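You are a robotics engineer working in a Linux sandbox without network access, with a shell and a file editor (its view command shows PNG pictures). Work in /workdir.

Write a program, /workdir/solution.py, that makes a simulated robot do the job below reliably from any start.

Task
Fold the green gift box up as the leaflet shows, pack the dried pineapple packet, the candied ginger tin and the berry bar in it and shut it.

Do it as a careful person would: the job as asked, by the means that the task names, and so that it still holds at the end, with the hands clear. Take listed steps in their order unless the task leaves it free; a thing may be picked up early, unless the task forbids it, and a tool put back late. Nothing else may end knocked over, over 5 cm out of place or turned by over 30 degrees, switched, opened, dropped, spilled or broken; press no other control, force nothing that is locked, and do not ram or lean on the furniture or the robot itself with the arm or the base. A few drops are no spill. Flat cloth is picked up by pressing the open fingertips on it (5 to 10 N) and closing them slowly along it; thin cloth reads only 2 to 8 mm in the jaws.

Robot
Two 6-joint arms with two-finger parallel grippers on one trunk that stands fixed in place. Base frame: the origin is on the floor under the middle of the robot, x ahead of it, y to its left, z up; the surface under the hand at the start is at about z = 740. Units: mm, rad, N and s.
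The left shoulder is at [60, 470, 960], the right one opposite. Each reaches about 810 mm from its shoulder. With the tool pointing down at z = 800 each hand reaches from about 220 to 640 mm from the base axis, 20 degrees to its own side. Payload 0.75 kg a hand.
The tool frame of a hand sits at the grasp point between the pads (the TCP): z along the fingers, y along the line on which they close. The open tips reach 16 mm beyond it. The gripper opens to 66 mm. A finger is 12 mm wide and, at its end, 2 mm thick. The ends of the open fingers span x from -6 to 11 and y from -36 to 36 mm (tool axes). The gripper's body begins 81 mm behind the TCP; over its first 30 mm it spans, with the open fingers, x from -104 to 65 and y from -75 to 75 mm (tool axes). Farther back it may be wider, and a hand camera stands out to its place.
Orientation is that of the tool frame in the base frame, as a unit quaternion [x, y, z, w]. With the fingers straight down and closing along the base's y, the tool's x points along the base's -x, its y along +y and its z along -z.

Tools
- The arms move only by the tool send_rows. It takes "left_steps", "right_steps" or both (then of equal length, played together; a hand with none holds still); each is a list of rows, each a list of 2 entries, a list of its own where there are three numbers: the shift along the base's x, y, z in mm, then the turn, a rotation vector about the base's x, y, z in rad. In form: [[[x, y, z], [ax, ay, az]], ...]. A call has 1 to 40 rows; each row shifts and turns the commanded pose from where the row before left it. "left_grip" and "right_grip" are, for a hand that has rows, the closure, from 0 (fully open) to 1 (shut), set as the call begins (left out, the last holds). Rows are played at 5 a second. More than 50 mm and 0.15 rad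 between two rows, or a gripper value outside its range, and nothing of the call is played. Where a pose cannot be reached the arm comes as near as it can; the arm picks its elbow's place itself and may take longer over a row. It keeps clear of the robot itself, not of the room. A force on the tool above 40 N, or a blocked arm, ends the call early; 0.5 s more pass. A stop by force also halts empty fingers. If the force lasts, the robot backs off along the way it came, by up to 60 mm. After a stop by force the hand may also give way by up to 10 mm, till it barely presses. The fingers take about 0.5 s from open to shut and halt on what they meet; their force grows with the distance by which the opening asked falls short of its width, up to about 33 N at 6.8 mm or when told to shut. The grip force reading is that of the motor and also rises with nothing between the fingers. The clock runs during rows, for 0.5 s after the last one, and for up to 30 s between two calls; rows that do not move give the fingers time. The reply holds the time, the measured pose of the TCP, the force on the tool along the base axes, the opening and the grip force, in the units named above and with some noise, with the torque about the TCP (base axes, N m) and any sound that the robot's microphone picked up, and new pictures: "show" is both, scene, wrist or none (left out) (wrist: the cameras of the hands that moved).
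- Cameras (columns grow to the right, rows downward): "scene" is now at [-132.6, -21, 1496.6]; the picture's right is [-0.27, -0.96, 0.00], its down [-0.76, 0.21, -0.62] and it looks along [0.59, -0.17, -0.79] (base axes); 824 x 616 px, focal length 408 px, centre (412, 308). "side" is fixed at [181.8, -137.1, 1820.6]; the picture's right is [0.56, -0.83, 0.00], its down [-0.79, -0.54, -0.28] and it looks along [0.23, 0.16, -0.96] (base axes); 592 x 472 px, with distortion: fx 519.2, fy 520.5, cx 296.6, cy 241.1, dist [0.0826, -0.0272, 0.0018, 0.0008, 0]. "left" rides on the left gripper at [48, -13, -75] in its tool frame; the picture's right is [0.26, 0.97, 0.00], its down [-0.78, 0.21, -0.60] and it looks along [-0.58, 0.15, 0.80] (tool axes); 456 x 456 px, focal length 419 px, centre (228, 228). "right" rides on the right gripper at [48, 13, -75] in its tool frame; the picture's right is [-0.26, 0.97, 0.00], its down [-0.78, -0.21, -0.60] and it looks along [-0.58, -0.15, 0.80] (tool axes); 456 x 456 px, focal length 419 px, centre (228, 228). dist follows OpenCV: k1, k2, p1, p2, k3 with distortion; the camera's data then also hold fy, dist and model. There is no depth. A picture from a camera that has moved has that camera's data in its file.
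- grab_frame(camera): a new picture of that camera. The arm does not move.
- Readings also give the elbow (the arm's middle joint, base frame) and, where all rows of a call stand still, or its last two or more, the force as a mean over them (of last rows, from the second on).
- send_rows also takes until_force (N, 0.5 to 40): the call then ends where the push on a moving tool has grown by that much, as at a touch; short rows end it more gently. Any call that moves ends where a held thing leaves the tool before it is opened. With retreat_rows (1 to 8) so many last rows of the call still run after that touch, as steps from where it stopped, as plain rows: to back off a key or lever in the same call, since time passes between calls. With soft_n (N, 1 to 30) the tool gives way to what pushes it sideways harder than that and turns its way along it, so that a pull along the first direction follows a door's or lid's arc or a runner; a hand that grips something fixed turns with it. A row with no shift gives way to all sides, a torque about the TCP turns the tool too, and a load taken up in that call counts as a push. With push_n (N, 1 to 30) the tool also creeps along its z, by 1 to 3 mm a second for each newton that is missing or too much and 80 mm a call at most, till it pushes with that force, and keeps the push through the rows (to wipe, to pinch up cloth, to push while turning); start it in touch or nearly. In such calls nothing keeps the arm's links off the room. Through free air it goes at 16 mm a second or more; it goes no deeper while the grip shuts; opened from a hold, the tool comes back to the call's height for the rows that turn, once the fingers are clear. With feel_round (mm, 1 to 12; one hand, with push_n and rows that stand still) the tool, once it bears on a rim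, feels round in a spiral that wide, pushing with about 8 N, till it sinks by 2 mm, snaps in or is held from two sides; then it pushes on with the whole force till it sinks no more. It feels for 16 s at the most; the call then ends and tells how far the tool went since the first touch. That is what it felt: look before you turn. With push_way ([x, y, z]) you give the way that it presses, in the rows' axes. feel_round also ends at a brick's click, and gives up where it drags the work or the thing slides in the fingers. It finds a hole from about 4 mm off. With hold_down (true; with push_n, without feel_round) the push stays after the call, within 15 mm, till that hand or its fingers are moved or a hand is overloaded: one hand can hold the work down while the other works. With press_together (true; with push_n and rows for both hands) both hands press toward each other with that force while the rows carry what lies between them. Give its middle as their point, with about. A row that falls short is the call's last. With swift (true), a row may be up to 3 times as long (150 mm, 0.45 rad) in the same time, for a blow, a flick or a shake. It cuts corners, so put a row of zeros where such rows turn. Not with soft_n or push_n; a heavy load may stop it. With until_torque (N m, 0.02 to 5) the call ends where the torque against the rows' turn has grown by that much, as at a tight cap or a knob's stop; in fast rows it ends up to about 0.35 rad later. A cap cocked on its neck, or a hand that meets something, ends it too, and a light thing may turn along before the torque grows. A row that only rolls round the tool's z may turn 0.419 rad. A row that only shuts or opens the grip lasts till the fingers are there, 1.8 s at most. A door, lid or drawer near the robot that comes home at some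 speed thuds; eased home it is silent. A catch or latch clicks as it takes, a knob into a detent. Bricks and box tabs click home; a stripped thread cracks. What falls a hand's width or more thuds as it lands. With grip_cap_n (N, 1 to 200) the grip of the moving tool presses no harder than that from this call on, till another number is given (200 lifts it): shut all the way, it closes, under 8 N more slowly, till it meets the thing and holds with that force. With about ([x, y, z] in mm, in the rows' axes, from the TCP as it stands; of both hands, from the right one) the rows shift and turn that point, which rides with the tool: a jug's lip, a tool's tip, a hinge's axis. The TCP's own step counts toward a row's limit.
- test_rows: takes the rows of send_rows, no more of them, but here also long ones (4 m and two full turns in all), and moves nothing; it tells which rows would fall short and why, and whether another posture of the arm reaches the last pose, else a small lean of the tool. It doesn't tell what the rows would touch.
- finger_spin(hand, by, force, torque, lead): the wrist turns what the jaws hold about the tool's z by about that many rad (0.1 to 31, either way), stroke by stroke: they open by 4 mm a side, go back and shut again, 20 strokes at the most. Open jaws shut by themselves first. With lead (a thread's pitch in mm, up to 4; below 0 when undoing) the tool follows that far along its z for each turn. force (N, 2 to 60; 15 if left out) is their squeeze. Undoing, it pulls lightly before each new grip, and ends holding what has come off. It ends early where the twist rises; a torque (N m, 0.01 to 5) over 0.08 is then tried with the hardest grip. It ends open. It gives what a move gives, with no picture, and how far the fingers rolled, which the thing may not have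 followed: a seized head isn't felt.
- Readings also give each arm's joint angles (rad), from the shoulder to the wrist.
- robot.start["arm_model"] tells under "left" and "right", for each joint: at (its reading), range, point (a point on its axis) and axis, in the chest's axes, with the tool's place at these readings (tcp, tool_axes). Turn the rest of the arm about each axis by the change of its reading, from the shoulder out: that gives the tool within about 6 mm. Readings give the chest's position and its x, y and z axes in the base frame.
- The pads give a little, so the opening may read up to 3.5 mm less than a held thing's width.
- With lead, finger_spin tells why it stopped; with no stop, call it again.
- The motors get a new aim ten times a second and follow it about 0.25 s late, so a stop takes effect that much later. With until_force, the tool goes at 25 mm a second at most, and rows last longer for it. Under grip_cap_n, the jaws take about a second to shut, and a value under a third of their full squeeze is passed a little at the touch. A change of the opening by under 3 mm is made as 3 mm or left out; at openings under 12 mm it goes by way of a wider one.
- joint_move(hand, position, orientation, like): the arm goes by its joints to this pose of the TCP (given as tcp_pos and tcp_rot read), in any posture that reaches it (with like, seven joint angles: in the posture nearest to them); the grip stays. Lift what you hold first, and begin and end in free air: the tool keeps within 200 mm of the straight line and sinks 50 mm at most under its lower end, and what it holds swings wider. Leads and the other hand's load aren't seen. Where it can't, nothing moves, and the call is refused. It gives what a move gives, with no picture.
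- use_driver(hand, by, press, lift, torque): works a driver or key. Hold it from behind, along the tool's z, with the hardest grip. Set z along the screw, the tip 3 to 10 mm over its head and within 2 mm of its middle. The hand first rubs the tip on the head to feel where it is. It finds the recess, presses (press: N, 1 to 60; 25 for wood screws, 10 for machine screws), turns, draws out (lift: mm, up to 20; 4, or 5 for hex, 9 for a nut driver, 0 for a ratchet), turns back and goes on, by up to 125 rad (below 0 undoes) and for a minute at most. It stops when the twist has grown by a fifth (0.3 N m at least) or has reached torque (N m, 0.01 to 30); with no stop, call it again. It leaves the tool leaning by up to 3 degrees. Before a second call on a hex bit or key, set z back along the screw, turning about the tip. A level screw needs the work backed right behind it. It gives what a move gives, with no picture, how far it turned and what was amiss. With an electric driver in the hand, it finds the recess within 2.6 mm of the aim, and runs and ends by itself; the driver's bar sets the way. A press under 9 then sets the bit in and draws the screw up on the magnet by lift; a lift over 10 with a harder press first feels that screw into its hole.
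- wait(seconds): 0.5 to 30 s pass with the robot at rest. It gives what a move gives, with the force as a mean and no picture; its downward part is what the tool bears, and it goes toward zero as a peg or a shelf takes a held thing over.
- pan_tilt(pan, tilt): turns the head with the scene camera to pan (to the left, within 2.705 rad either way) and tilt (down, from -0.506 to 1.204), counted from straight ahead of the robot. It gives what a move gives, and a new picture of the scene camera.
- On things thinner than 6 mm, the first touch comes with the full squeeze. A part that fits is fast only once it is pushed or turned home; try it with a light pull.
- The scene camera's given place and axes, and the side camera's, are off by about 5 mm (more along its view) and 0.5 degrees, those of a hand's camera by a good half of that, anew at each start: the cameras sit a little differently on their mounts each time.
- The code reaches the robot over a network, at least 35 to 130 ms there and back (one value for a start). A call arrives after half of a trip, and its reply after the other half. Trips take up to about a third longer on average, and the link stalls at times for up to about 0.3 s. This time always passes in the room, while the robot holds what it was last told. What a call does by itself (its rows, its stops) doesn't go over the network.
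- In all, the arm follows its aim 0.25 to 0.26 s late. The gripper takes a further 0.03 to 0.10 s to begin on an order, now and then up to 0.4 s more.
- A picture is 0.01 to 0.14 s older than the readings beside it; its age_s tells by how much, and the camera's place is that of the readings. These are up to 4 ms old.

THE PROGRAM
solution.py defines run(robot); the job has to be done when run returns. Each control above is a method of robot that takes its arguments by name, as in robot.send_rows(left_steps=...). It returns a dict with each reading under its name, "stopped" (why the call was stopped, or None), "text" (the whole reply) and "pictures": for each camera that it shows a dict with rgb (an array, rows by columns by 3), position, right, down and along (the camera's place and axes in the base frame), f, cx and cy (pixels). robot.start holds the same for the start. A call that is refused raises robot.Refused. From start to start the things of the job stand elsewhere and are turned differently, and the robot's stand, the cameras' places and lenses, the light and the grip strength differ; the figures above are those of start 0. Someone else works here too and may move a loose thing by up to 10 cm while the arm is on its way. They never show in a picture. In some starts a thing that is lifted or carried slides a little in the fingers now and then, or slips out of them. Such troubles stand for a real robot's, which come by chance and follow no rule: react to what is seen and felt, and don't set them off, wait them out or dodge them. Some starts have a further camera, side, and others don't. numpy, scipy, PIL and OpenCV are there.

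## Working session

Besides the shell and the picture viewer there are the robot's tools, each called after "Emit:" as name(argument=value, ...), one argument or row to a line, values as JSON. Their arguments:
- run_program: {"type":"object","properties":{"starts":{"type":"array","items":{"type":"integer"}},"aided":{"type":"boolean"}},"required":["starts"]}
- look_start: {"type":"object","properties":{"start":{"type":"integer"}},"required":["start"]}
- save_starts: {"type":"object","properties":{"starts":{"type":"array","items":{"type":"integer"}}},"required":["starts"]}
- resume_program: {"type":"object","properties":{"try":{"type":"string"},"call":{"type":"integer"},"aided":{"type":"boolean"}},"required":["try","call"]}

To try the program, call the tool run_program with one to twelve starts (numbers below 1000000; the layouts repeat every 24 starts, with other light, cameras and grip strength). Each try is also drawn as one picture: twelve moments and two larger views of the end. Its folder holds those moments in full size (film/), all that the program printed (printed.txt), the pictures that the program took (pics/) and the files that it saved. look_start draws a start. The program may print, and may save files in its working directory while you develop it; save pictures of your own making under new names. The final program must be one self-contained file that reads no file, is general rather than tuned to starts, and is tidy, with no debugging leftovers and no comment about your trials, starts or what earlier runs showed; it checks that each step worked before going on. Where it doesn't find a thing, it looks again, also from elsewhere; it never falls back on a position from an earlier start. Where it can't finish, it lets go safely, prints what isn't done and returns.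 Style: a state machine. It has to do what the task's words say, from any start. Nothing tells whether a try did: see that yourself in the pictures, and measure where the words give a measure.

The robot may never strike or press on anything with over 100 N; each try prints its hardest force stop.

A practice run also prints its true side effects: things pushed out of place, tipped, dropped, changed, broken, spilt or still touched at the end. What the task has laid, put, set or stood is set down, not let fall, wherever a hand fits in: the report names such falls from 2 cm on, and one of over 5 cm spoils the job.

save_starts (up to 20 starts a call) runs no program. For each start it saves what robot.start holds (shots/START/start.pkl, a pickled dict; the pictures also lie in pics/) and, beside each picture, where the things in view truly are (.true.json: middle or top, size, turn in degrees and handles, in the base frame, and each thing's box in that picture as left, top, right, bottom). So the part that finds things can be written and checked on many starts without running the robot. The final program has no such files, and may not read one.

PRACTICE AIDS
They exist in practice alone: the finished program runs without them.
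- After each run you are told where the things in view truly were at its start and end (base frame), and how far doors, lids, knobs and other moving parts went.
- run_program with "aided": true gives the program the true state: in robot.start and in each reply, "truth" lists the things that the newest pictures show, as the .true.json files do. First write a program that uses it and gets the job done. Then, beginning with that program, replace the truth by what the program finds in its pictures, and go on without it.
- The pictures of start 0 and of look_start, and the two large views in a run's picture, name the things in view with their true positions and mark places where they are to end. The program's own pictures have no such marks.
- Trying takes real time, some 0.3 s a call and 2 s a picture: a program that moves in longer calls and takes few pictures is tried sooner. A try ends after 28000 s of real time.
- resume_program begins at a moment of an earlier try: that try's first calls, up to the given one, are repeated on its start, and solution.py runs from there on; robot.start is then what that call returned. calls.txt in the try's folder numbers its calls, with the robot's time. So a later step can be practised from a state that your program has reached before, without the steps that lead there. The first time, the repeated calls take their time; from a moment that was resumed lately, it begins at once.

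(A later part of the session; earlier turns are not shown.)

```bash
cd /workdir; cat src/35_box.py src/40_plan.py src/42_look.py
```

```text
# ---------------------------------------------------------------- the box as hinged panels

def mirrored(half):
    return np.vstack([half, (np.array(half) * (-1, 1))[::-1]])


def make_panels():
    """For each panel: its parent, a point on its crease, the way from the crease to its free edge, its outline."""
    front = [(0.1, -90.2), (5.9, -92), (9.3, -95.4), (11.2, -101), (83.5, -101), (83.5, -50.6)]
    tuck = [(73.3, 200.7), (73.2, 224.3), (71.4, 231.8), (66.9, 238.4), (60.6, 242.9), (52.9, 245)]
    ear = np.array([(83, 52), (125.1, 52), (130.2, 57.4), (130.2, 83.5), (105.4, 98), (83, 99.6)])
    wing = [(76.5, 101.6), (90.6, 107.1), (100.6, 115.8), (111.2, 130.4), (119.2, 145.2), (119.2, 181.2), (76.5, 196.2)]
    panels = {"floor": (None, (0, 0), (0, 1), mirrored([(85.2, -50.6), (85.2, 50.6)])),
              "front": ("floor", (0, -50.6), (0, -1), mirrored(front)),
              "back": ("floor", (0, 50.6), (0, 1), mirrored([(83.5, 50.6), (83.5, 101.4)])),
              "lid": ("back", (0, 101.4), (0, 1), mirrored([(77, 101.4), (77, 200.7)])),
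              "tuck": ("lid", (0, 200.7), (0, 1), mirrored(tuck))}
    for side, s in (("left", -1), ("right", 1)):
        for name, parent, x, outline in (
                ("front ear", "front", 83, ear * (1, -1)), ("back ear", "back", 83, ear), ("wing", "lid", 76.5, wing),
                ("outer", "floor", 85.2, [(85.2, -52), (135.8, -52), (135.8, 52), (85.2, 52)]),
                ("top", side + " outer", 135.8, [(135.8, -49), (140.9, -48.7), (140.9, 48.7), (135.8, 49)]),
                ("inner", side + " top", 140.9, [(140.9, -48.7), (189, -45.8), (189, 45.8), (140.9, 48.7)])):
            panels[f"{side} {name}"] = (parent, (s * x, 0), (s, 0), np.array(outline) * (s, 1))
    return panels


PANELS = make_panels()
CREASES = [name for name in PANELS if name != "floor"]


def spread_over(outline, step=7.0):
    """Points all over a flat outline."""
    grid = np.mgrid[-200:200:step, -110:250:step].reshape(2, -1).T
    inside = [point for point in grid if cv2.pointPolygonTest(np.float32(outline), tuple(point), False) > 0]
    return np.vstack(inside + [along_polygon(outline, step / 2)[0]])


PANEL_POINTS = {name: spread_over(panel[3]) for name, panel in PANELS.items()}


class Box:
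    """The box's place (x, y, yaw) on the table and the angles of its creases in degrees."""

    def __init__(self, place, angles=None, pivot=None):
        self.place = np.array(place, float)
        self.angles = {name: 0.0 for name in PANELS} | (angles or {})
        self.pivot = pivot  # the panel that lies on the table if the floor does not
        self.frames = {}

    def bent(self, changes, pivot=None):
        return Box(self.place, self.angles | changes, pivot)

    def moved(self, place):
        return Box(place, self.angles)

    def bending(self, *keys, step=7):
        """The shapes on the way from this one through keys of crease angles."""
        shapes = [self]
        for key in keys:
            last = shapes[-1]
            count = 1 + int(max(abs(angle - last.angles[name]) for name, angle in key.items()) / step)
            shapes += [last.bent({name: last.angles[name] + (angle - last.angles[name]) * t for name, angle in key.items()},
                                 self.pivot) for t in np.arange(1, count + 1) / count]
        return shapes

    def sliding(self, place):
        """The box at places on the way to another one."""
        change = np.r_[place[:2] - self.place[:2], wrap(place[2] - self.place[2])]
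        count = 2 + int(max(np.linalg.norm(change[:2]) / 8, abs(change[2]) / 0.06))
        return [self.moved(self.place + change * t) for t in np.linspace(0, 1, count)]

    def frame(self, panel="floor"):
        """Turn and shift that take a panel's points from the flat blank to where they are now."""
        if panel not in self.frames:
            if panel == "floor":
                R, p = rz(self.place[2]), np.r_[self.place[:2], TABLE + CARD / 2]
                hinged, angle = self.pivot or "floor", -self.angles[self.pivot or "floor"]
            else:
                (R, p), hinged, angle = self.frame(PANELS[panel][0]), panel, self.angles[panel]
            _, crease, outward, _ = PANELS[hinged]
            fold, pivot = rot(vec(outward[1], -outward[0], 0) * angle * DEG), vec(*crease, 0)
            self.frames[panel] = R @ fold, p + R @ (pivot - fold @ pivot)
        return self.frames[panel]

    def point(self, x, y, z=0.0, panel="floor"):
        """Base-frame place of a point of a panel; z counts from the middle of the card toward its inner face."""
        R, p = self.frame(panel)
        return p + R @ vec(x, y, z)

    def way(self, x, y, z=0.0, panel="floor"):
        return self.frame(panel)[0] @ vec(x, y, z)

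    def local(self, point):
        R, p = self.frame()
        return (point - p) @ R

    def outline(self, panel):
        R, p = self.frame(panel)
        return p + PANELS[panel][3] @ R[:, :2].T

    def surface(self, panels=PANELS):
        frames = {name: self.frame(name) for name in panels}
        return np.vstack([p + PANEL_POINTS[name] @ R[:, :2].T for name, (R, p) in frames.items()])

    def raised(self):
        """Points on the card that stands off the table."""
        points = self.surface()
        return points[points[:, 2] > TABLE + 6]

    def pinch(self, panel, x, y, axis, depth, flip):
        """Pose (tip, axes) of jaws on a panel: the fingers point along the axis, and end this deep beyond (x, y)."""
        R = tool_frame(self.way(*axis, 0, panel), flip * self.way(0, 0, 1, panel))
        return self.point(x, y, 0, panel) + R[:, 2] * depth, R

    def tool(self, azimuth, elevation, roll=0):
        """Tool axes for a hand that leans toward an azimuth of the box; all in degrees.

        At roll 0 the jaws close level and the side of the hand with the long bracket is uppermost."""
        return rz(self.place[2] + azimuth * DEG) @ ry((270 - elevation) * DEG) @ rz(np.pi + roll * DEG)


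# ---------------------------------------------------------------- ways through free air

JOINT_STEP = vec(0.05, 0.05, 0.06, 0.12, 0.1, 0.13)


class Planner(Mover):
    """Takes a hand from place to place without touching the box, the things or the other arm."""

    def __init__(self, robot):
        super().__init__(robot)
        self.box = None
        self.bench = None
        self.goods = {}   # places of the goods that lie on the table
        self.packed = {}  # places, in the box's frame, of those that lie in the box

    def things(self, without=None):
        """Points on everything on the table but the box."""
        points = [np.zeros((0, 3)) if self.bench is None else self.bench.points]
        return np.vstack(points + [good_surface(name, place) for name, place in self.goods.items() if name != without])

    def obstacles(self, name, without=None):
        card = [] if self.box is None else [self.box.surface()]
        card += [good_surface(good, self.in_box(place), TABLE + CARD) for good, place in self.packed.items() if good != without]
        return np.vstack([self.arms[OTHER[name]].surface(), self.things(without)] + card)

    def in_box(self, place):
        """A place in the box's frame as a place on the table."""
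        return np.r_[to_table(place[:2], self.box.place), place[2] + self.box.place[2]]

    def room(self, name, q, gap, points):
        """How far the hand, and what it carries, stay from the points, the table and the robot."""
        arm = self.arms[name]
        room = min(*arm.clearance(q, gap, points), arm.headroom(q), arm.tip(q)[2] - TABLE)
        if arm.carried is not None:
            p, R = arm.pose(q)
            carried, near = p + arm.carried @ R.T, points[abs(points - p).max(1) < 100]
            room = min(room, carried[:, 2].min() - TABLE, cdist(carried, near).min(initial=60))
        return room

    def parked(self, name):
        """Joint angles at which a hand is out of the way and its camera looks at the work place."""
        arm = self.arms[name]
        eye, (at, axes) = vec(290, 350 * arm.side - 15, 1070), arm.camera_in_tool()
        R = tool_frame(vec(430, -15 - 70 * arm.side, TABLE + 20) - eye, UP) @ axes.T
        return arm.solve(eye - R @ at, R)

    def park(self, *names):
        for name in names:
            self.travel(name, self.parked(name))

    def detours(self, name, q):
        """Joint angles near q, with the hand raised or drawn back."""
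        arm = self.arms[name]
        p, R = arm.pose(q)
        home = unit((SHOULDER[name] - p) * (1, 1, 0))
        shifts = [way * length for way in (UP, -R[:, 2], unit(UP + home), unit(UP - (1, 0, 0)))
                  for length in (35, 80, 140, 210)]
        return [q] + [near for near in (arm.solve(p + shift, R) for shift in shifts) if near is not None]

    def travel(self, name, target, gap=None, margin=20, **options):
        """Swing to the joint angles by the shortest of some ways that keep clear of everything."""
        arm, points = self.arms[name], self.obstacles(name)
        if abs(target - arm.goal).max() < 1e-6 and (gap is None or abs(gap - arm.gap) < 2):
            return
        widest = max(arm.gap, gap or 0)
        ends = [(arm.tip(q), self.room(name, q, widest, points)) for q in (arm.goal, target)]
        known = {}

        def free(a, b):
            key = a.tobytes(), b.tobytes()
            if key not in known:
                count = 1 + int(2.5 * max(abs(b - a) / JOINT_STEP))
                steps = (a + (b - a) * t for t in np.random.default_rng(0).permutation(np.linspace(0, 1, count + 1)))
                known[key] = all(self.room(name, q, widest, points) > min(
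                    [margin] + [room - 2 + 0.1 * np.linalg.norm(arm.tip(q) - tip) for tip, room in ends]) for q in steps)
            return known[key]

        middles = [], [self.parked(name)], [arm.solve(vec(330, 180 * arm.side, 1000), DOWN)]
        ways = [[arm.goal, a] + middle + [b, target] for a in self.detours(name, arm.goal)
                for b in self.detours(name, target) for middle in middles]
        for way in sorted(ways, key=lambda way: np.linalg.norm(np.diff(way, axis=0) / JOINT_STEP, axis=1).sum()):
            if all(free(way[k], way[k + 1]) for k in [0, -2] + list(range(1, len(way) - 2))):
                goals = [a + (b - a) * t for a, b in zip(way, way[1:])
                         for t in np.linspace(0, 1, 1 + int(np.ceil(max(abs(b - a) / JOINT_STEP))))[1:]] + [target]
                return self.play({name: goals}, None if gap is None else {name: gap},
                                 loads={name: [ZERO] * len(goals)}, **options)
        raise Failed(f"the {name} hand finds no free way to {np.round(arm.tip(target))}")

    def joints(self, name, poses):
        """Joint goals for a chain of poses (tip, axes), or None where the arm cannot follow it."""
        goals = []
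        for tip, R, *_ in poses:
            q = self.arms[name].solve(*at_tip(tip, R))
            if q is None or goals and abs(q - goals[-1]).max() > 0.9:
                return None
            goals.append(q)
        return goals

    def reach(self, name, tip, R, gap=None, **options):
        q = self.arms[name].solve(*at_tip(tip, R))
        if q is None:
            raise Failed(f"the {name} hand does not reach {np.round(tip)}")
        self.travel(name, q, gap, **options)

    def now(self, name):
        """Where the finger ends are meant to be, and the tool's axes."""
        arm = self.arms[name]
        return arm.tip(arm.goal), arm.pose(arm.goal)[1]

    def slide(self, name, *tips, **options):
        """Move the finger ends along straight lines without turning the hand."""
        R = self.now(name)[1]
        self.go(name, *[at_tip(tip, R) for tip in tips], **options)

    def stroke(self, name, steps, gap=None, **options):
        """Move through steps (tip, axes, force with which the finger ends push)."""
        goals = self.joints(name, [self.now(name)] + steps)
        if goals is None:
            raise Failed(f"the {name} arm cannot follow a stroke to {np.round(steps[-1][0])}")
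        self.play({name: goals[1:]}, None if gap is None else {name: gap},
                  loads={name: [load for _, _, load in steps]}, **options)


# ---------------------------------------------------------------- looking

GOOD_SCORE = 0.53


class Observer(Planner):
    """Calibrates the arms and keeps track of the box and the goods."""

    def scene(self):
        return View(self.robot.grab_frame(camera="scene")["pictures"]["scene"])

    def hand_view(self, name, picture=None):
        picture = picture or self.robot.grab_frame(camera=name)["pictures"][name]
        return View(picture, self.arms[name].camera(picture))

    def turn_head(self, x, y):
        self.note(self.robot.pan_tilt(pan=float(np.arctan2(y, x + 150)), tilt=float(np.arctan2(750, np.hypot(x + 140, y)))))
        return View(self.reply["pictures"]["scene"])

    def view_from(self, name, target, eyes):
        """Take a hand's camera to the first of the eye points that it can reach, and look at the target."""
        arm, points = self.arms[name], self.obstacles(name)
        at, axes = arm.camera_in_tool()
        for eye in eyes:
            turns = [tool_frame(target - eye, (1, 0.01, 0)) @ rz(roll * DEG) @ axes.T for roll in range(0, 360, 15)]
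            goals = [q for q in (arm.solve(eye - R @ at, R, 0.1) for R in turns) if q is not None]
            for q in sorted(goals, key=lambda q: np.linalg.norm((q - self.parked(name)) / JOINT_STEP)):
                if self.room(name, q, OPEN, points) > 30:
                    self.travel(name, q, OPEN, rest=2, show="wrist")
                    return self.hand_view(name, self.reply["pictures"][name])
        raise Failed(f"the {name} camera finds no place from which to see {np.round(target)}")

    def view_from_above(self, name, spot, turn=0.0):
        """A steep view of a spot on the table; turn shifts the eye round it."""
        target = np.r_[spot[:2], TABLE + 20]
        home = rz(turn) @ unit((SHOULDER[name] - target) * (1, 1, 0))
        return self.view_from(name, target, [target + UP * height + rz(aside) @ home * back for back in (40, 110, 190, 280)
                                             for height in (290, 370) for aside in (0, 0.7, -0.7)])

    def telling_poses(self, name, seed):
        """Joint angles from which pictures of the flat blank tell most about an arm's errors."""
        arm, points, rng = self.arms[name], self.obstacles(name), np.random.default_rng(seed)
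        at, axes = arm.camera_in_tool()
        options = []
        for _ in range(12000):
            R = rot(np.r_[rng.normal(0, 0.35, 2) - (0.25 * arm.side, 0), 0]) @ rz(rng.uniform(-1.6, 1.6)) @ DOWN
            target = self.box.point(rng.uniform(-90, 90), rng.uniform(-30, 100))
            p = target - (R @ axes)[:, 2] * rng.uniform(210, 560) - R @ at
            q = arm.solve(p, R, 0.12) if (R @ axes)[2, 2] < -0.55 and 230 < p[0] < 540 and p[2] > TABLE + 110 else None
            if q is not None and abs(q[3]) < 1.4 and abs(q[5]) < 2.4 and self.room(name, q, OPEN, points) > 55:
                options.append((q, information(arm, q, target)))
            if len(options) == 250:
                break
        known, chosen = np.eye(len(arm.error)), []
        while options and len(chosen) < 8:
            q, gain = options.pop(int(np.argmax([np.linalg.slogdet(known + gain)[1] for _, gain in options])))
            known, chosen = known + gain, chosen + [q]
        return chosen

    def calibrate_arm(self, name):
        """Calibrate an arm on the flat blank. Gives the views that it took."""
        arm = self.arms[name]
        for seed in range(3):
            poses, pictures = self.telling_poses(name, seed), []
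            while poses:
                q = poses.pop(int(np.argmin([abs((q - arm.goal) / JOINT_STEP).max() for q in poses])))
                self.travel(name, q, OPEN, margin=45, rest=2, show="wrist")
                pictures.append(self.reply["pictures"][name])
            self.park(name)
            before = self.box.place
            self.see_blank()
            if np.linalg.norm(self.box.point(0, 200) - Box(before).point(0, 200)) < 2 and calibrate(arm, pictures, before):
                return [self.hand_view(name, picture) for picture in pictures]
        raise Failed(f"the {name} arm's pictures do not agree")

    def see_blank(self):
        """Find the flat blank with the scene camera. Gives the view."""
        for aside in (0, 120, -120):
            view = self.turn_head(430, -50 + aside)
            place = find_blank(view)
            if place is not None:
                self.box = Box(place)
                return view
        raise Failed("the flat box is nowhere to be seen")

    def see_good(self, name):
        """Find one of the goods on the table from close by: where it was last, else where it may be, else anywhere."""
        self.park(RIGHT)
        for spot in self.spots_for(name):
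            try:
                score, place = find_good(self.view_from_above(LEFT, spot), name, spot, 150)
                if score > GOOD_SCORE - 0.1 and np.linalg.norm(place[:2] - spot[:2]) > 40:
                    score, place = find_good(self.view_from_above(LEFT, place), name, place, 30)
            except Failed:
                continue
            if score > GOOD_SCORE:
                self.goods[name] = place
                return place
        raise Failed(f"the {name} is nowhere to be seen")

    def spots_for(self, name):
        if name in self.goods:
            yield self.goods[name]
        self.park(LEFT)
        yield find_good(self.scene(), name, (450, 50), 330)[1]
        for x, y in itertools.product((320, 520), (100, 280, -80)):
            yield vec(x, y)
```

```bash
cd /workdir; cat src/43_touch.py src/44_goods.py src/46_align.py
```

```text
# ---------------------------------------------------------------- touching the card

SLIDING_FRICTION = 0.3


def unloaded(poses):
    return [(tip, R, ZERO) for tip, R in poses]


def backed(pose, length):
    """The pose drawn back along the fingers."""
    return pose[0] - pose[1][:, 2] * length, pose[1]


class Toucher(Observer):
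    """Holds down, drags and pinches."""

    def swept(self, name, poses, gap):
        """Points on a hand on its way through the poses."""
        goals = self.joints(name, poses)
        if goals is None:
            raise Failed(f"the {name} arm cannot follow a stroke to {np.round(poses[-1][0])}")
        return np.vstack([self.arms[name].surface(q, gap) for q in goals[::1 + len(goals) // 6] + goals[-1:]])

    def pressing_poses(self, name, paths, points, hands=np.zeros((0, 3))):
        """Poses in which the shut fingertips follow one of the paths, as steep and as far from everything as can be."""
        arm, best = self.arms[name], (-99, None)
        for rank, path in enumerate(paths):
            home = np.arctan2(*(SHOULDER[name] - path[0])[1::-1]) / DEG
            for elevation, aside, roll in itertools.product((82, 70, 60, 51, 43), range(-75, 76, 15), (0, 90, -90)):
                cost = 0.25 * (90 - elevation) + 0.03 * abs(aside) + 3 * rank
                if 50 - cost < best[0]:
                    continue
                R = Box((0, 0, 0)).tool(home + aside, elevation, roll)
                poses = [(point + UP * tip_drop(R, 0), R) for point in path]
                goals = self.joints(name, [(poses[0][0] + 22 * UP, R)] + poses + [(poses[-1][0] + 22 * UP, R)])
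                if goals is None:
                    continue
                room = 25
                for q in goals[1:-1][::1 + len(path) // 4] + goals[-2:-1]:
                    room = min(room, *arm.clearance(q, 0, points), min(arm.clearance(q, 0, hands)) - 14,
                               arm.headroom(q), (q[2] - 0.5) * 120, (q[4] - 0.15) * 120, (2.9 - abs(q[5])) * 60)
                if room > 4 and 2 * room - cost > best[0]:
                    best = 2 * room - cost, poses
        return best[1]

    def press_on(self, name, pose, force):
        tip, R = pose
        self.reach(name, tip + 22 * UP, R, 0)
        self.confirm_box()
        self.stroke(name, [(tip + UP * height, R, -UP * force * share)
                           for height, share in ((12, 0), (5, 0), (2, 0), (0, 0), (0, 0.3), (0, 0.6), (0, 1))])

    def hold_down(self, name, spots, force, shapes, hands):
        """Press the card on the table at one of the spots, clear of the shapes it takes and of the other hand's way."""
        points = np.vstack([shape.raised() for shape in shapes[::1 + len(shapes) // 10] + shapes[-1:]] + [self.things()])
        poses = self.pressing_poses(name, [[self.box.point(x, y, CARD / 2)] for x, y in spots], points, hands)
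        if poses is None:
            raise Failed(f"the {name} hand finds no room to hold the card down")
        self.press_on(name, poses[0], force)

    def lift_off(self, name, height=22):
        """End a push and raise the fingertips."""
        tip, R = self.now(name)
        sideways = self.arms[name].load * (1, 1, 0)
        self.stroke(name, [(tip, R, sideways), (tip + UP * height / 2, R, sideways), (tip + UP * height, R, ZERO)])

    def drag(self, poses, force):
        """Press with one or both hands and take what is under the fingertips along their poses."""
        goals, loads = {}, {}
        for name, own in poses.items():
            self.press_on(name, own[0], force)
            ways = np.gradient([tip for tip, _ in own], axis=0)
            ways /= np.linalg.norm(ways, axis=1, keepdims=True) + 0.2
            goals[name], loads[name] = self.joints(name, own), list(force * (SLIDING_FRICTION * ways - UP))
        self.play(goals, loads=loads, rest=2)
        for name in poses:
            trace("drag", name, self.arms[name].tip() - self.now(name)[0], self.arms[name].force)
        for name, own in poses.items():
            tip, R = np.r_[self.arms[name].tip()[:2], own[-1][0][2]], own[-1][1]
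            self.stroke(name, [(tip, R, -UP * force), (tip, R, ZERO), (tip + 10 * UP, R, ZERO), (tip + 22 * UP, R, ZERO)])

    def take(self, name, pose, approach, thickness=CARD, gap=24):
        """Come along the fingers to the pose and shut the jaws on the card there."""
        self.reach(name, *backed(pose, approach), gap)
        self.confirm_box()
        self.slide(name, pose[0], step=8)
        self.settle(name)
        self.grip(name, 0)
        trace("  take", name, self.arms[name].gap)
        if not max(0.35, thickness - 3.5) < self.arms[name].gap < thickness + 3:
            raise Failed(f"the {name} jaws missed the card")

    def leave(self, name, back=34, gap=22):
        """Open the jaws and draw them back."""
        self.stroke(name, unloaded([self.now(name)]))
        self.grip(name, gap)
        self.slide(name, backed(self.now(name), back)[0])

    def best_pinch(self, name, panel, pinches, shapes, hands=np.zeros((0, 3))):
        """The pinch with which a hand follows a panel through the shapes with the most room."""
        arm, things, best = self.arms[name], self.things(), (0, None)
        for pinch in pinches:
            poses = [shape.pinch(panel, *pinch) for shape in shapes]
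            goals = self.joints(name, [backed(poses[0], 30)] + poses + [backed(poses[-1], 34)])
            if goals is None:
                continue
            room = 40
            for q, shape in list(zip(goals, shapes[:1] + shapes + shapes[-1:]))[::2]:
                room = min(room, min(arm.clearance(q, 10, hands)) - 12, min(arm.clearance(q, 10, things)),
                           arm.clearance(q, 10, shape.surface())[0], arm.headroom(q) + 10,
                           (q[2] - 0.5) * 100, (q[4] - 0.2) * 150)
            if room > best[0]:
                best = room, pinch
        trace("  pinch", name, panel, best)
        if best[1] is None:
            raise Failed(f"the {name} hand finds no way to take the {panel}")
        return best[1]

    def follow(self, name, panel, pinch, shapes, load=ZERO):
        """Take a pinched panel through the shapes."""
        self.stroke(name, [(*shape.pinch(panel, *pinch), load) for shape in shapes])
        self.box = shapes[-1]

    def dwell(self, seconds=5):
        """Give a crease time to set."""
        self.note(self.robot.wait(seconds=seconds))


# ---------------------------------------------------------------- picking and placing the goods

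GRIP_HEIGHT = {PACKET: 16.0, TIN: 15.0, BAR: 11.0}  # of the finger ends over the bottom of what they hold
GENTLE_GRIP = 5


def grasps_of(name):
    """Poses (tip, axes) of the jaws on one of the goods, in its own frame; the most upright first."""
    turns = range(0, 360, 15) if name == TIN else (90, 270)
    return [(UP * GRIP_HEIGHT[name], rz(turn * DEG) @ ry(lean * DEG) @ DOWN)
            for lean in (0, 12, -12, 24, -24, 35, -35) for turn in turns]


def on_good(grasp, place, base=TABLE):
    """A grasp's pose in the base frame when the thing lies at the place."""
    return np.r_[place[:2], base] + rz(place[2]) @ grasp[0], rz(place[2]) @ grasp[1]


def way_in(pose, height):
    """Poses that come down on a grasp from a height: slanted as the fingers are, but no more than the reach allows."""
    tip, R = pose
    return [(tip + unit(UP - R[:, 2]) * h, R) for h in np.linspace(height, 0, 2 + int(height / 14))]


class Packer(Toucher):
    """Moves the goods about with the left hand."""

    def grasp_room(self, pose, gap, points, height=40):
        """How far the hand stays from the points on its way down to a grasp; negative where it cannot get there."""
        arm, goals = self.arms[LEFT], self.joints(LEFT, way_in(pose, height))
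        if goals is None or goals[0][2] < 0.56:
            return -1
        body, fingers = np.min([arm.clearance(q, gap, points) for q in (goals[0], goals[-1])], axis=0)
        return min(body - 6, fingers, arm.headroom(goals[-1]) - 6)

    def free_grasps(self, name, place, margin=4):
        points = self.obstacles(LEFT, without=name)
        points = points[points[:, 2] > TABLE + 4]
        return [grasp for grasp in grasps_of(name) if self.grasp_room(on_good(grasp, place), SIZE[name][0] + 18, points) > margin]

    def pick(self, name, grasp):
        """Take one of the goods off the table and lift it a little."""
        arm, place, gap = self.arms[LEFT], self.goods[name], SIZE[name][0] + 18
        down = way_in(on_good(grasp, place), 40)
        self.reach(LEFT, *down[0], gap)
        self.settle(LEFT, 1.5)
        score, seen = find_good(self.hand_view(LEFT), name, place, 20)
        if score < 0.4 or np.linalg.norm(seen[:2] - place[:2]) > 6:
            raise Failed(f"the {name} is not where it was")
        self.stroke(LEFT, unloaded(down))
        self.settle(LEFT)
        self.grip(LEFT, 0, rest=8, grip_cap_n=GENTLE_GRIP)
        p, R = arm.pose()
        arm.carried = (good_surface(name, self.goods.pop(name)) - p) @ R
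        self.check_held(name)
        self.stroke(LEFT, unloaded(down[::-1]))
        self.check_held(name)

    def check_held(self, name):
        if abs(self.arms[LEFT].gap - SIZE[name][0] + 1) > 5:
            raise Failed(f"the {name} is not in the jaws")

    def let_go(self, name, gap):
        self.grip(LEFT, gap, grip_cap_n=200)
        self.arms[LEFT].carried = None

    def set_down(self, name, grasp, place):
        down = way_in(on_good(grasp, place), 40)
        self.reach(LEFT, *down[0])
        self.check_held(name)
        self.settle(LEFT, 1.5)
        self.stroke(LEFT, unloaded(down) + [(*down[-1], -1.5 * UP)])
        self.let_go(name, SIZE[name][0] + 14)
        self.stroke(LEFT, unloaded(down[::-1]))
        self.goods[name] = place

    def table_room(self, name, places):
        """How far one of the goods would lie, at each of the places, from the other things and the table's edge."""
        rims = np.array([to_table(along_polygon(SHAPE[name], 12)[0], place) for place in places])
        room = np.minimum(self.bench.room(rims), rims[..., 0] - self.bench.near_edge + 4)
        for other, place in self.goods.items():
            if other != name:
                room = np.minimum(room, outside(SHAPE[other], to_local(rims, place)))
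        return rims, room.min(1)

    def find_parking(self, name, grasps, keep_clear):
        """A grasp and a place for one of the goods, away from the points on the table that have to stay clear."""
        points = self.obstacles(LEFT, without=name)
        places = np.array(list(itertools.product(range(236, 660, 10), range(0, 380, 10), np.arange(0, 360, 30) * DEG)))
        places = places[(self.bench.room(places) > 22) & (keep_clear.query(places[:, :2])[0] > 28)]
        if not len(places):
            return None
        rims, room = self.table_room(name, places)
        room = np.minimum(room + 4, keep_clear.query(rims)[0].min(1))
        cost = 0.04 * np.maximum(np.linalg.norm(places[:, :2] - SHOULDER[LEFT][:2], axis=1), 480) - np.minimum(room, 30)
        for place in places[[k for k in np.argsort(cost) if room[k] > 12][:1500]]:
            for grasp in grasps[:6]:
                if self.grasp_room(on_good(grasp, place), SIZE[name][0] + 18, points) > 8:
                    return grasp, place
        return None

    def draw_nearer(self, name):
        """Drag one of the goods with a fingertip to where the jaws can take it."""
        place = self.goods[name]
        card = cKDTree(self.box.surface()[:, :2])
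        for overlap, length, heading in itertools.product((0, 1), (35, 60, 90, 130), range(60, 301, 20)):
            places = place + np.outer(np.linspace(0, length, 2 + length // 8), np.r_[rz(heading * DEG)[:2, 0], 0])
            rims, room = self.table_room(name, places)
            room = room if overlap else np.minimum(room, card.query(rims)[0].min(1) - 3)
            if room.min() < min(room[0] - 2, 10) or len(self.free_grasps(name, places[-1], 10)) < 2:
                continue
            path = [np.r_[place[:2], TABLE + SIZE[name][2]] for place in places]
            poses = self.pressing_poses(LEFT, [path], self.obstacles(LEFT, without=name))
            if poses is not None:
                self.drag({LEFT: poses}, 4.5)
                self.goods[name] = places[-1]
                return
        raise Failed(f"the {name} is out of reach")


# ---------------------------------------------------------------- bringing the blank to the work place

MIDDLE = vec(0, 50)  # of the flat blank, in the box's frame
BLANK_POINTS = Box((0, 0, 0)).surface()[:, :2]
FACING = -90 * DEG   # the yaw at which the box's front faces the robot


def with_middle(x, y, yaw):
    """The place at which the blank has its middle at (x, y)."""
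    return np.r_[vec(x, y) - rz(yaw)[:2, :2] @ MIDDLE, yaw]


def between(a, b):
    """Places from one to another, each given as the blank's middle and its yaw."""
    count = 2 + int(max(np.linalg.norm((b - a)[:2]) / 9, abs(b - a)[2] / 0.06))
    return [with_middle(*(a + (b - a) * t)) for t in np.linspace(0, 1, count)]


class Aligner(Packer):
    """Clears the work place and drags the flat blank there."""

    def stage(self, name):
        """Where the box is to stand for a stage of the work, so that both arms reach it."""
        shift = np.mean([arm.error[6:8] for arm in self.arms.values()], axis=0)
        if name == "flat":
            return np.r_[max(390 + shift[0], self.bench.near_edge + 92), -85 + shift[1], FACING]
        if name == "walls":
            for y in range(-20, -46, -5):
                place = np.r_[shift + (378, y), FACING]
                if self.bench.room(to_table(rectangle(378, -46, 46), place)).min() > 25:
                    break
            return place
        return np.r_[shift + (392, 10), -150 * DEG] if name == "fill" else np.r_[shift + (368, 38), FACING]

    def route(self):
        """Legs, each a list of places, on which the blank meets the fewest things on its way to the work place."""
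        goal = self.stage("flat")
        start = np.r_[to_table(MIDDLE, self.box.place), self.box.place[2]]
        end = np.r_[to_table(MIDDLE, goal), start[2] + wrap(goal[2] - start[2])]
        best = np.inf, None
        for x, y in [start[:2], end[:2]] + list(itertools.product(range(385, 480, 15), range(-200, -70, 20))):
            first, second = vec(x, y, start[2]), vec(x, y, end[2])
            for keys in ([start, first, end], [start, first, second, end]) if y > -215 else []:
                legs = [between(a, b) for a, b in zip(keys, keys[1:]) if abs((b - a) / (6, 6, 2 * DEG)).max() > 1]
                legs = legs or [between(start, end)]
                rims = np.array([to_table(RIM[::24], place) for leg in legs for place in leg])
                room = np.minimum(self.bench.room(rims), rims[..., 0] - 170).min(1)
                cost = 15 * np.maximum(min(20, room[0] + 2) - room, 0).mean() + 40 * len(legs) + 2 * len(rims)
                for name, place in self.goods.items():
                    cost += 12 * np.clip(22 - outside(SHAPE[name], to_local(rims, place)).min(), 0, 22)
                cost += 0.4 * max(0, y + 130) * min(1, abs(end[2] - start[2])) * bool(self.in_the_way(legs[-1][-1:]))
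                if cost < best[0]:
                    best = cost, legs
        return best[1]

    def keep_clear(self, places):
        """The table's points that the blank passes over, and those that the half-folded box will need."""
        upright = Box(self.stage("walls"), {"front": 90, "back": 85, "lid": -85})
        low = upright.surface()
        low = [low[low[:, 2] < TABLE + 30, :2], Box(self.stage("fill")).surface(["floor"])[:, :2]]
        return cKDTree(np.vstack(low + [to_table(BLANK_POINTS, place) for place in places[::2] + places[-1:]]))

    def in_the_way(self, places):
        clear = self.keep_clear(places)
        return [name for name, place in self.goods.items() if clear.query(good_surface(name, place)[:, :2])[0].min() < 7]

    def make_room(self, names, places):
        """Put one of the goods that lie in the way aside."""
        clear = self.keep_clear(places)
        for name in sorted(names, key=lambda name: not self.free_grasps(name, self.goods[name])):
            grasps = self.free_grasps(name, self.see_good(name))
            if not grasps:
                return self.draw_nearer(name)
            found = self.find_parking(name, grasps, clear)
            if found:
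                trace("park", name, self.goods[name], found[1])
                self.pick(name, found[0])
                return self.set_down(name, *found)
        raise Failed("there is no room to put the goods aside")

    def drag_blank(self, leg):
        """Drag the blank along as much of a leg as the hands can follow; only both hands can turn it."""
        turning = abs(leg[-1][2] - leg[0][2]) > 1.5 * DEG
        core = BLANK_POINTS[(RIM_TREE.query(BLANK_POINTS)[0] > 16) & (self.box.surface()[:, 2] < TABLE + 4)]
        for count in sorted({min(len(leg), n) for n in (20 if turning else 30, 13, 8, 4)}, reverse=True):
            places, poses, hands = leg[:count], {}, np.zeros((0, 3))
            tracks = np.array([to_table(core, place) for place in places])
            points = np.vstack([self.things()] + [self.box.moved(place).raised() for place in places[::3]])
            offset = to_local(tracks[count // 2], np.r_[to_table(MIDDLE, places[count // 2]), 0])
            for name in HANDS if turning else [RIGHT]:
                paths = []
                for wish in ((-20, 135), (-50, 100)) if name == LEFT else ((0, -110 * turning), (-50, -70)):
                    distance = np.linalg.norm(offset - wish, axis=1) + 1000 * (tracks[..., 0].min(0) < self.bench.near_edge + 15)
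                    paths.append([np.r_[point, TABLE + CARD] for point in tracks[:, np.argmin(distance)]])
                poses[name] = self.pressing_poses(name, paths, points, hands)
                if poses[name] is None:
                    break
                hands = self.swept(name, poses[name], 0)
            else:
                self.drag(poses, 10)
                self.box = self.box.moved(places[-1])
                return self.park(*poses)
        raise Failed("the hands cannot drag the flat box")
```

```bash
cd /workdir; cat src/47_fold.py src/48_pack.py
```

```text
# ---------------------------------------------------------------- folding the tray

WING = "right wing"
WING_PINCH = (114, 138, (-1, 0), 23, 1)


class Folder(Aligner):
    """The steps that turn the flat blank into an open tray."""

    def hold_lid(self, shapes, hands):
        self.hold_down(LEFT, [(-45, 150), (-55, 125), (-60, 80)], 14, shapes, hands)

    def scoop_wing(self, push=8.0, gap=30):
        """Lift the lid's wing off the table: one finger presses against its edge and takes it up by friction."""
        box, R = self.box.bent({WING: 0}), self.box.tool(0, 86, 90)
        inward = box.way(-1, 0)
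        beside = R[:, 1] * np.sign(R[:, 1] @ inward) * gap / 2
        edge = box.point(119.2, 160, 0, WING)
        tip = np.r_[(edge + beside)[:2], TABLE + tip_drop(R, gap)]
        start = tip - 5 * inward
        self.hold_lid([self.box], self.swept(RIGHT, [(start, R), (start + box.way(-40, 0, 45), R)], gap))
        self.reach(RIGHT, start + 22 * UP, R, gap)
        self.slide(RIGHT, start + 3 * UP)
        self.settle(RIGHT, 1.5)
        self.stroke(RIGHT, [(start, R, -UP * force) for force in (0, 2, 4)])
        tip[2] = self.arms[RIGHT].tip()[2]
        self.stroke(RIGHT, [(tip, R, inward * push * t - (4 + 3 * t) * UP) for t in np.linspace(0, 1, 5)], rest=2)
        steps = [(tip, R, inward * push - force * UP) for force in (5, 3, 1.5)]
        for angle in range(0, 58, 3):
            shape = box.bent({WING: angle})
            load = inward * np.interp(angle, (21, 57), (push, 3)) + min(angle / 15, 1) * shape.way(0, 0, 1, WING)
            steps.append((shape.point(119.2, 160, 0, WING) + tip - edge, R, load))
        self.stroke(RIGHT, steps)
        self.stroke(RIGHT, unloaded([(steps[-1][0] + 5 * UP, R), (steps[-1][0] + 22 * UP - 15 * inward, R)]))
        self.lift_off(LEFT)
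        self.box = box.bent({WING: 30})

    def sweep(self, panel, x, y, R, face, upto, hold):
        """Fold a flap that already stands off the table, pushing its free edge (x, y) with the side of the fingers.

        At the angle face the flap lies along that side; from there on the fingertips push behind it."""
        def pose(angle, off=0.0):
            flap = self.box.bent({panel: max(angle, face)})
            edge = self.box.bent({panel: angle}).point(x, y, 0, panel)
            tip = edge - flap.way(*(12 * vec(*PANELS[panel][2])), 2.5 + off, panel)
            return np.r_[tip[:2], max(tip[2], TABLE + 3.5 + tip_drop(R, 0))], R

        def push(angle):
            return np.interp(angle, (upto - 20, upto), (2, 4)) * self.box.bent({panel: max(angle, face - 30)}).way(0, 0, 1, panel)

        first = self.box.angles[panel]
        angles = np.linspace(first, upto, 2 + int(abs(upto - first) / 9))
        hold(self.box.bending({panel: upto}), self.swept(RIGHT, [pose(angle) for angle in angles], 0))
        self.reach(RIGHT, *pose(first, 7), 0)
        self.stroke(RIGHT, [(*pose(first), ZERO)] + [(*pose(angle), push(angle)) for angle in angles])
        self.dwell()
        self.stroke(RIGHT, unloaded([pose(angle, 3) for angle in np.linspace(upto, upto / 2, 7)[1:]] + [pose(upto / 2, 14)]))
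        self.lift_off(LEFT)
        self.box = self.box.bent({panel: 0.57 * upto})

    def raise_wing(self):
        self.sweep(WING, 119.2, 160, self.box.tool(0, 60, 90), 84, 112, self.hold_lid)

    def crease_front(self):
        """Hold the front wall down and lift all the rest by the wing, so that the wall stands off the table afterwards."""
        start = self.box.bent({"front": 0}, "front")
        up = start.bending({"front": 56, "lid": -39}, step=4)
        self.hold_down(LEFT, [(-25, -80), (-50, -80), (-50, -70)], 10, up,
                       self.swept(RIGHT, [shape.pinch(WING, *WING_PINCH) for shape in up], 10))
        self.take(RIGHT, self.box.pinch(WING, *WING_PINCH), 36)
        self.follow(RIGHT, WING, WING_PINCH, up, 1.5 * UP)
        self.dwell(3)
        self.lift_off(LEFT, 12)
        self.slide(LEFT, self.now(LEFT)[0] + start.way(-20, -50, 50))
        self.follow(RIGHT, WING, WING_PINCH, up[-1].bending({"front": 0, "lid": 0, "back": 21}, step=4))
        self.leave(RIGHT, 40)
        self.box = self.box.bent({"front": 30, "back": 0})

    def raise_back(self):
        """Fold the back wall in by the wing; the lid bends back and stays level, out of the way."""
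        def step(shape):
            """Until the lid's crease has passed the line from the jaws to the floor, the wall is kept under a pull."""
            lid = shape.angles["lid"]
            tip, R = shape.pinch(WING, *WING_PINCH)
            lead = rot(shape.way(-1, 0) * np.interp(lid, (-100, -60, -20, 0), (0, 14, 14, 0)) * DEG)
            pull = np.interp(lid, (-60, -30, -10, 0), (0, 3, 5, 2)) * unit(tip - shape.point(85, 50.6))
            return tip, lead @ R, pull + np.interp(lid, (-100, -60), (3, 1)) * shape.way(0, 0, 1, "back")

        keys = [{"back": 45, "lid": -25}, {"back": 80, "lid": -70}, {"back": 162, "lid": -148}]
        up = self.box.bending(*[key for key in keys if key["lid"] < self.box.angles["lid"]], step=7)
        down = up[-1].bending({"back": 95, "lid": -75}, step=15)
        self.hold_down(LEFT, [(-25, -10), (-50, -20), (-65, -25)], 14, up,
                       self.swept(RIGHT, [step(shape)[:2] for shape in up], 10))
        self.take(RIGHT, self.box.pinch(WING, *WING_PINCH), 36)
        self.stroke(RIGHT, [step(shape) for shape in up[1:]])
        self.dwell(12)
        self.follow(RIGHT, WING, WING_PINCH, down)
        self.leave(RIGHT, 40)
        self.lift_off(LEFT)
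        self.box = self.box.bent({"back": 80, "lid": -80})

    def raise_front(self):
        """Fold the front wall in, the hand leaning toward the robot as far as there is room."""
        arm, behind = self.arms[RIGHT], self.box.point(45, -101, -12, "front")
        for elevation in (65, 72, 80, 88):
            q = arm.solve(*at_tip(behind, self.box.tool(-90, elevation)))
            if q is not None and arm.headroom(q) > 5:
                break
        self.sweep("front", 45, -101, self.box.tool(-90, elevation), 162 - elevation, 155,
                   lambda shapes, hands: self.hold_down(LEFT, [(-30, 22), (-55, 22), (-110, 20)], 10, shapes, hands))

    def shift_by_front(self):
        """Slide the box by its front wall to where both hands can work on its sides."""
        shapes = self.box.sliding(self.stage("walls"))
        pinch = self.best_pinch(RIGHT, "front", [(x, -101, (a, 1), 16, flip) for x in (35, 55) for a in (0, -0.25)
                                                 for flip in (1, -1)], shapes)
        self.take(RIGHT, self.box.pinch("front", *pinch), 28)
        self.follow(RIGHT, "front", pinch, shapes)
        self.settle(RIGHT)
        self.leave(RIGHT)

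    def fold_ear(self, name, wall):
        """Pinch an ear from above and twist it round its crease, well past square."""
        panel, g, end = f"{name} {wall} ear", SIGN[name], 1 if wall == "back" else -1
        upright = self.box.bent({wall: 90})
        inward = upright.bending({panel: 152})
        back = inward[-1].bending({panel: 94}, step=9)
        pinch = self.best_pinch(name, panel, [(118 * g, 90 * end, (-a * g, -end), 12, flip)
                                              for a in (0.17, 0.05) for flip in (1, -1)], inward + back)
        self.hold_down(OTHER[name], [(-160 * g, 0), (-115 * g, 0)], 10, [self.box],
                       self.swept(name, [shape.pinch(panel, *pinch) for shape in inward], 24))
        self.take(name, self.box.pinch(panel, *pinch), 28)
        angle = self.box.angles[wall]
        self.follow(name, panel, pinch, inward, -UP)
        self.dwell()
        self.follow(name, panel, pinch, back, -UP)
        self.leave(name)
        self.lift_off(OTHER[name])
        self.box = self.box.bent({wall: angle, panel: 90})

    def crease_side(self, name):
        """Roll the box over on its side wall, so that the wall stands off the table afterwards."""
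        g, outer = SIGN[name], name + " outer"
        up = self.box.bent({outer: 0}, outer).bending({outer: 50}, step=6)
        down = up[::-1] + up[0].bending({"front": 93}, step=2)
        pinch = self.best_pinch(name, "front", [(x * g, -101, (a * g, 1), 20, flip) for x in (35, 50) for a in (0.27, 0.1)
                                                for flip in (1, -1)], up + down)
        self.take(name, self.box.pinch("front", *pinch), 32)
        self.follow(name, "front", pinch, up, -2 * UP)
        self.dwell(3)
        self.follow(name, "front", pinch, down, -2 * UP)
        self.leave(name)
        self.box = self.box.bent({outer: 24})

    def astride(self, name, x, z, lean, gap):
        """Pose of jaws across a side wall, the outer finger's end at (x, z), the hand leaning outward."""
        g = SIGN[name]
        R = rot(self.box.way(1, 0) * np.interp(lean, (7, 25), (20, 4)) * DEG) @ self.box.tool(90 - 90 * g, 90 - lean, 90 * g)
        return self.box.point(g * x, 0, z) + R[:, 1] * np.sign(R[:, 1] @ self.box.way(g, 0)) * gap / 2, R

    def roll_wall(self, name, gap=32):
        """Push a side wall up and roll its inner wall over the ears, ending astride of both."""
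        g, outer, top, inner = SIGN[name], name + " outer", name + " top", name + " inner"

        def behind(angle, off=0):
            z = max(20, 104 * np.sin(angle * DEG) - np.interp(angle, (20, 90), (12, 27)))
            return self.astride(name, 85.2 + 104 * np.cos(angle * DEG) + off, z, np.interp(angle, (20, 90), (32, 25)), gap)

        first = self.box.angles[outer]
        self.reach(name, *behind(first, 8), gap)
        self.stroke(name, [(*behind(angle), self.box.way(-1.5 * g, 0)) for angle in np.linspace(first, 90, 10)])
        steps = []
        for shape in self.box.bent({outer: 90, top: 0, inner: 0}).bending({top: 45, inner: 45}, step=8)[1:]:
            x, _, z = self.box.local(shape.point(g * 162, 0, -1, inner))
            steps.append((*self.astride(name, abs(x), z, 25, gap), 3 * shape.way(0, 0, 1, inner)))
        self.stroke(name, steps)
        self.stroke(name, [(*self.astride(name, 59 - 3 * t, 52 - 24 * t, 25 - 18 * t, gap), -3 * UP) for t in np.linspace(0, 1, 6)])
        self.box = self.box.bent({outer: 90, top: 80, inner: 70})

    def squeeze_wall(self, name, steps):
        """Narrow the jaws on a rolled wall by steps (gap, height, lean), the outer finger staying where it is."""
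        for gap, z, lean in steps:
            for _ in range(3):
                try:
                    self.stroke(name, [(*self.astride(name, 86.5 - gap, z, lean, gap), -2 * UP)], gap, rest=2)
                    break
                except Stopped:
                    continue

    def fold_side(self, name):
        """Fold a side wall over its ears until it hangs inside; the other hand steadies the box."""
        other, g = OTHER[name], SIGN[name]
        first, ear = self.box.angles[other + " outer"] < 60, other + " back ear"

        def lean_back(*angles):
            self.follow(other, ear, pinch, [self.box.bent({"back": angle, ear: 90}) for angle in angles], -4 * UP)

        if first:
            pinch = self.best_pinch(other, ear, [(-108 * g, 96, (slant * g, -1), 16, -g) for slant in (-0.15, 0, 0.12)],
                                    [self.box.bent({"back": angle}) for angle in (81, 91)])
            self.take(other, self.box.pinch(ear, *pinch), 28)
            lean_back(81, 81)
        else:
            self.hold_wall(other, 20, 0)
        self.roll_wall(name)
        if first:
            self.squeeze_wall(name, ((25, 24, 4), (18, 23, 3), (12, 23, 3), (8, 23, 3)))
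            lean_back(86, 91, 91)
        else:
            self.leave(other, 50)
            self.park(other)
            self.squeeze_wall(name, ((25, 22, 0), (18, 20, -6), (12, 20, -6), (8, 21, -6), (8, 22, 0)))
        self.grip(name, 0, rest=6, grip_cap_n=11)
        self.stroke(name, [(*self.astride(name, 79.5, z, 3 * first, 7), -force * UP)
                           for z, force in ((22, 6), (21, 12), (18, 14), (15, 14), (12, 14))], rest=3)
        self.stroke(name, unloaded([(self.arms[name].tip(), self.now(name)[1])]))
        self.grip(name, 24, grip_cap_n=200)
        self.slide(name, backed(self.now(name), 55)[0])
        if first:
            self.leave(other, 50)
        self.box = self.box.bent({name + " top": 88, name + " inner": 92})

    def press_side(self, name):
        """Press on a folded side wall until its tabs click into the floor."""
        g = SIGN[name]
        R = rot(self.box.way(1, 0) * 10 * DEG) @ self.box.tool(90 - 90 * g, 90, 0)
        tip = self.box.point(g * 82, 0, 51.5)
        self.reach(name, tip + 15 * UP, R, 0)
        self.confirm_box()
        self.settle(name)
        self.stroke(name, [(tip, R, -UP * force) for force in (0, 4, 8, 12, 14)], rest=3)
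        self.lift_off(name)

    def on_wall(self, box, name, lean, y):
        g = SIGN[name]
        return box.point(g * 82.6, y, 31), rot(box.way(1, 0) * lean * DEG) @ box.tool(90 - 90 * g, 90, 90 * g)

    def hold_wall(self, name, lean, y):
        """Pinch a finished side wall from above, the hand leaning toward the robot."""
        pose = self.on_wall(self.box, name, lean, y)
        self.take(name, pose, 38, 6.5)
        self.stroke(name, [(*pose, -4 * UP)])

    def shift_by_wall(self, stage):
        """Slide the finished tray by a side wall to the place for a stage."""
        shapes = self.box.sliding(self.stage(stage))
        for part in (shapes, shapes[:1 + len(shapes) // 2], shapes[:4]):
            for name, lean in itertools.product((RIGHT, LEFT), (15, 0, 30, -15)):
                poses = [self.on_wall(shape, name, lean, -5) for shape in part]
                if self.joints(name, [backed(poses[0], 38)] + poses + [backed(poses[-1], 45)]):
                    self.hold_wall(name, lean, -5)
                    self.stroke(name, unloaded(poses))
                    self.box = part[-1]
                    self.settle(name)
                    return self.leave(name, 45)
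        raise Failed("the box is out of reach")


# ---------------------------------------------------------------- packing

# Where each of the goods is set down in the box, and the azimuth along which the jaws close there.
SLOTS = {PACKET: (-41, 2, 0), TIN: (47, 2, 90), BAR: (-5, 2, 0)}
PLAY = 5  # by which the jaws open in the box


class Filler(Folder):
    """Puts the goods into the open tray."""

    def way_into_box(self, name, grasp, place):
        """Poses that lower one of the goods into the box. Behind the bar a finger shoves the packet aside."""
        tip, R = on_good(grasp, self.in_box(place), TABLE + CARD)
        aside = self.box.way(6 * (name == BAR), 0)
        return [(tip + UP * height + aside * min(1, height / 10), R) for height in (68, 54, 40, 28, 18, 10, 5, 0)]

    def find_slot(self, name, grasps):
        """The first of the grasps with which one of the goods can be set down in its slot, and its place there."""
        x, y, closing = SLOTS[name]
        arm, card, things = self.arms[LEFT], self.box.raised(), self.things(name)
        for grasp, turn in itertools.product(grasps, (0, 180)):
            place = vec(x, y, (closing + turn) * DEG - np.arctan2(grasp[1][1, 1], grasp[1][0, 1]))
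            goals = self.joints(LEFT, self.way_into_box(name, grasp, place))
            if goals is not None and abs(goals[0][5]) < 2.8:
                body, fingers = arm.clearance(goals[-1], SIZE[name][0] + PLAY, np.vstack([card, things]))
                if min(body, arm.headroom(goals[-1])) > 6 and fingers > -1:
                    return grasp, place
        return None

    def pack(self, name):
        found = self.find_slot(name, self.free_grasps(name, self.see_good(name)))
        if found is None:
            return self.draw_nearer(name)
        self.pick(name, found[0])
        down = self.way_into_box(name, *found)
        self.reach(LEFT, *down[0])
        self.check_held(name)
        self.confirm_box()
        self.settle(LEFT)
        self.stroke(LEFT, unloaded(down[:4]))
        self.settle(LEFT)
        self.stroke(LEFT, unloaded(down[4:]) + [(*down[-1], -1.5 * UP)])
        self.let_go(name, self.arms[LEFT].gap + PLAY + 1)
        self.packed[name] = found[1]
        self.slide(LEFT, down[-1][0] + 60 * UP, step=12)
```

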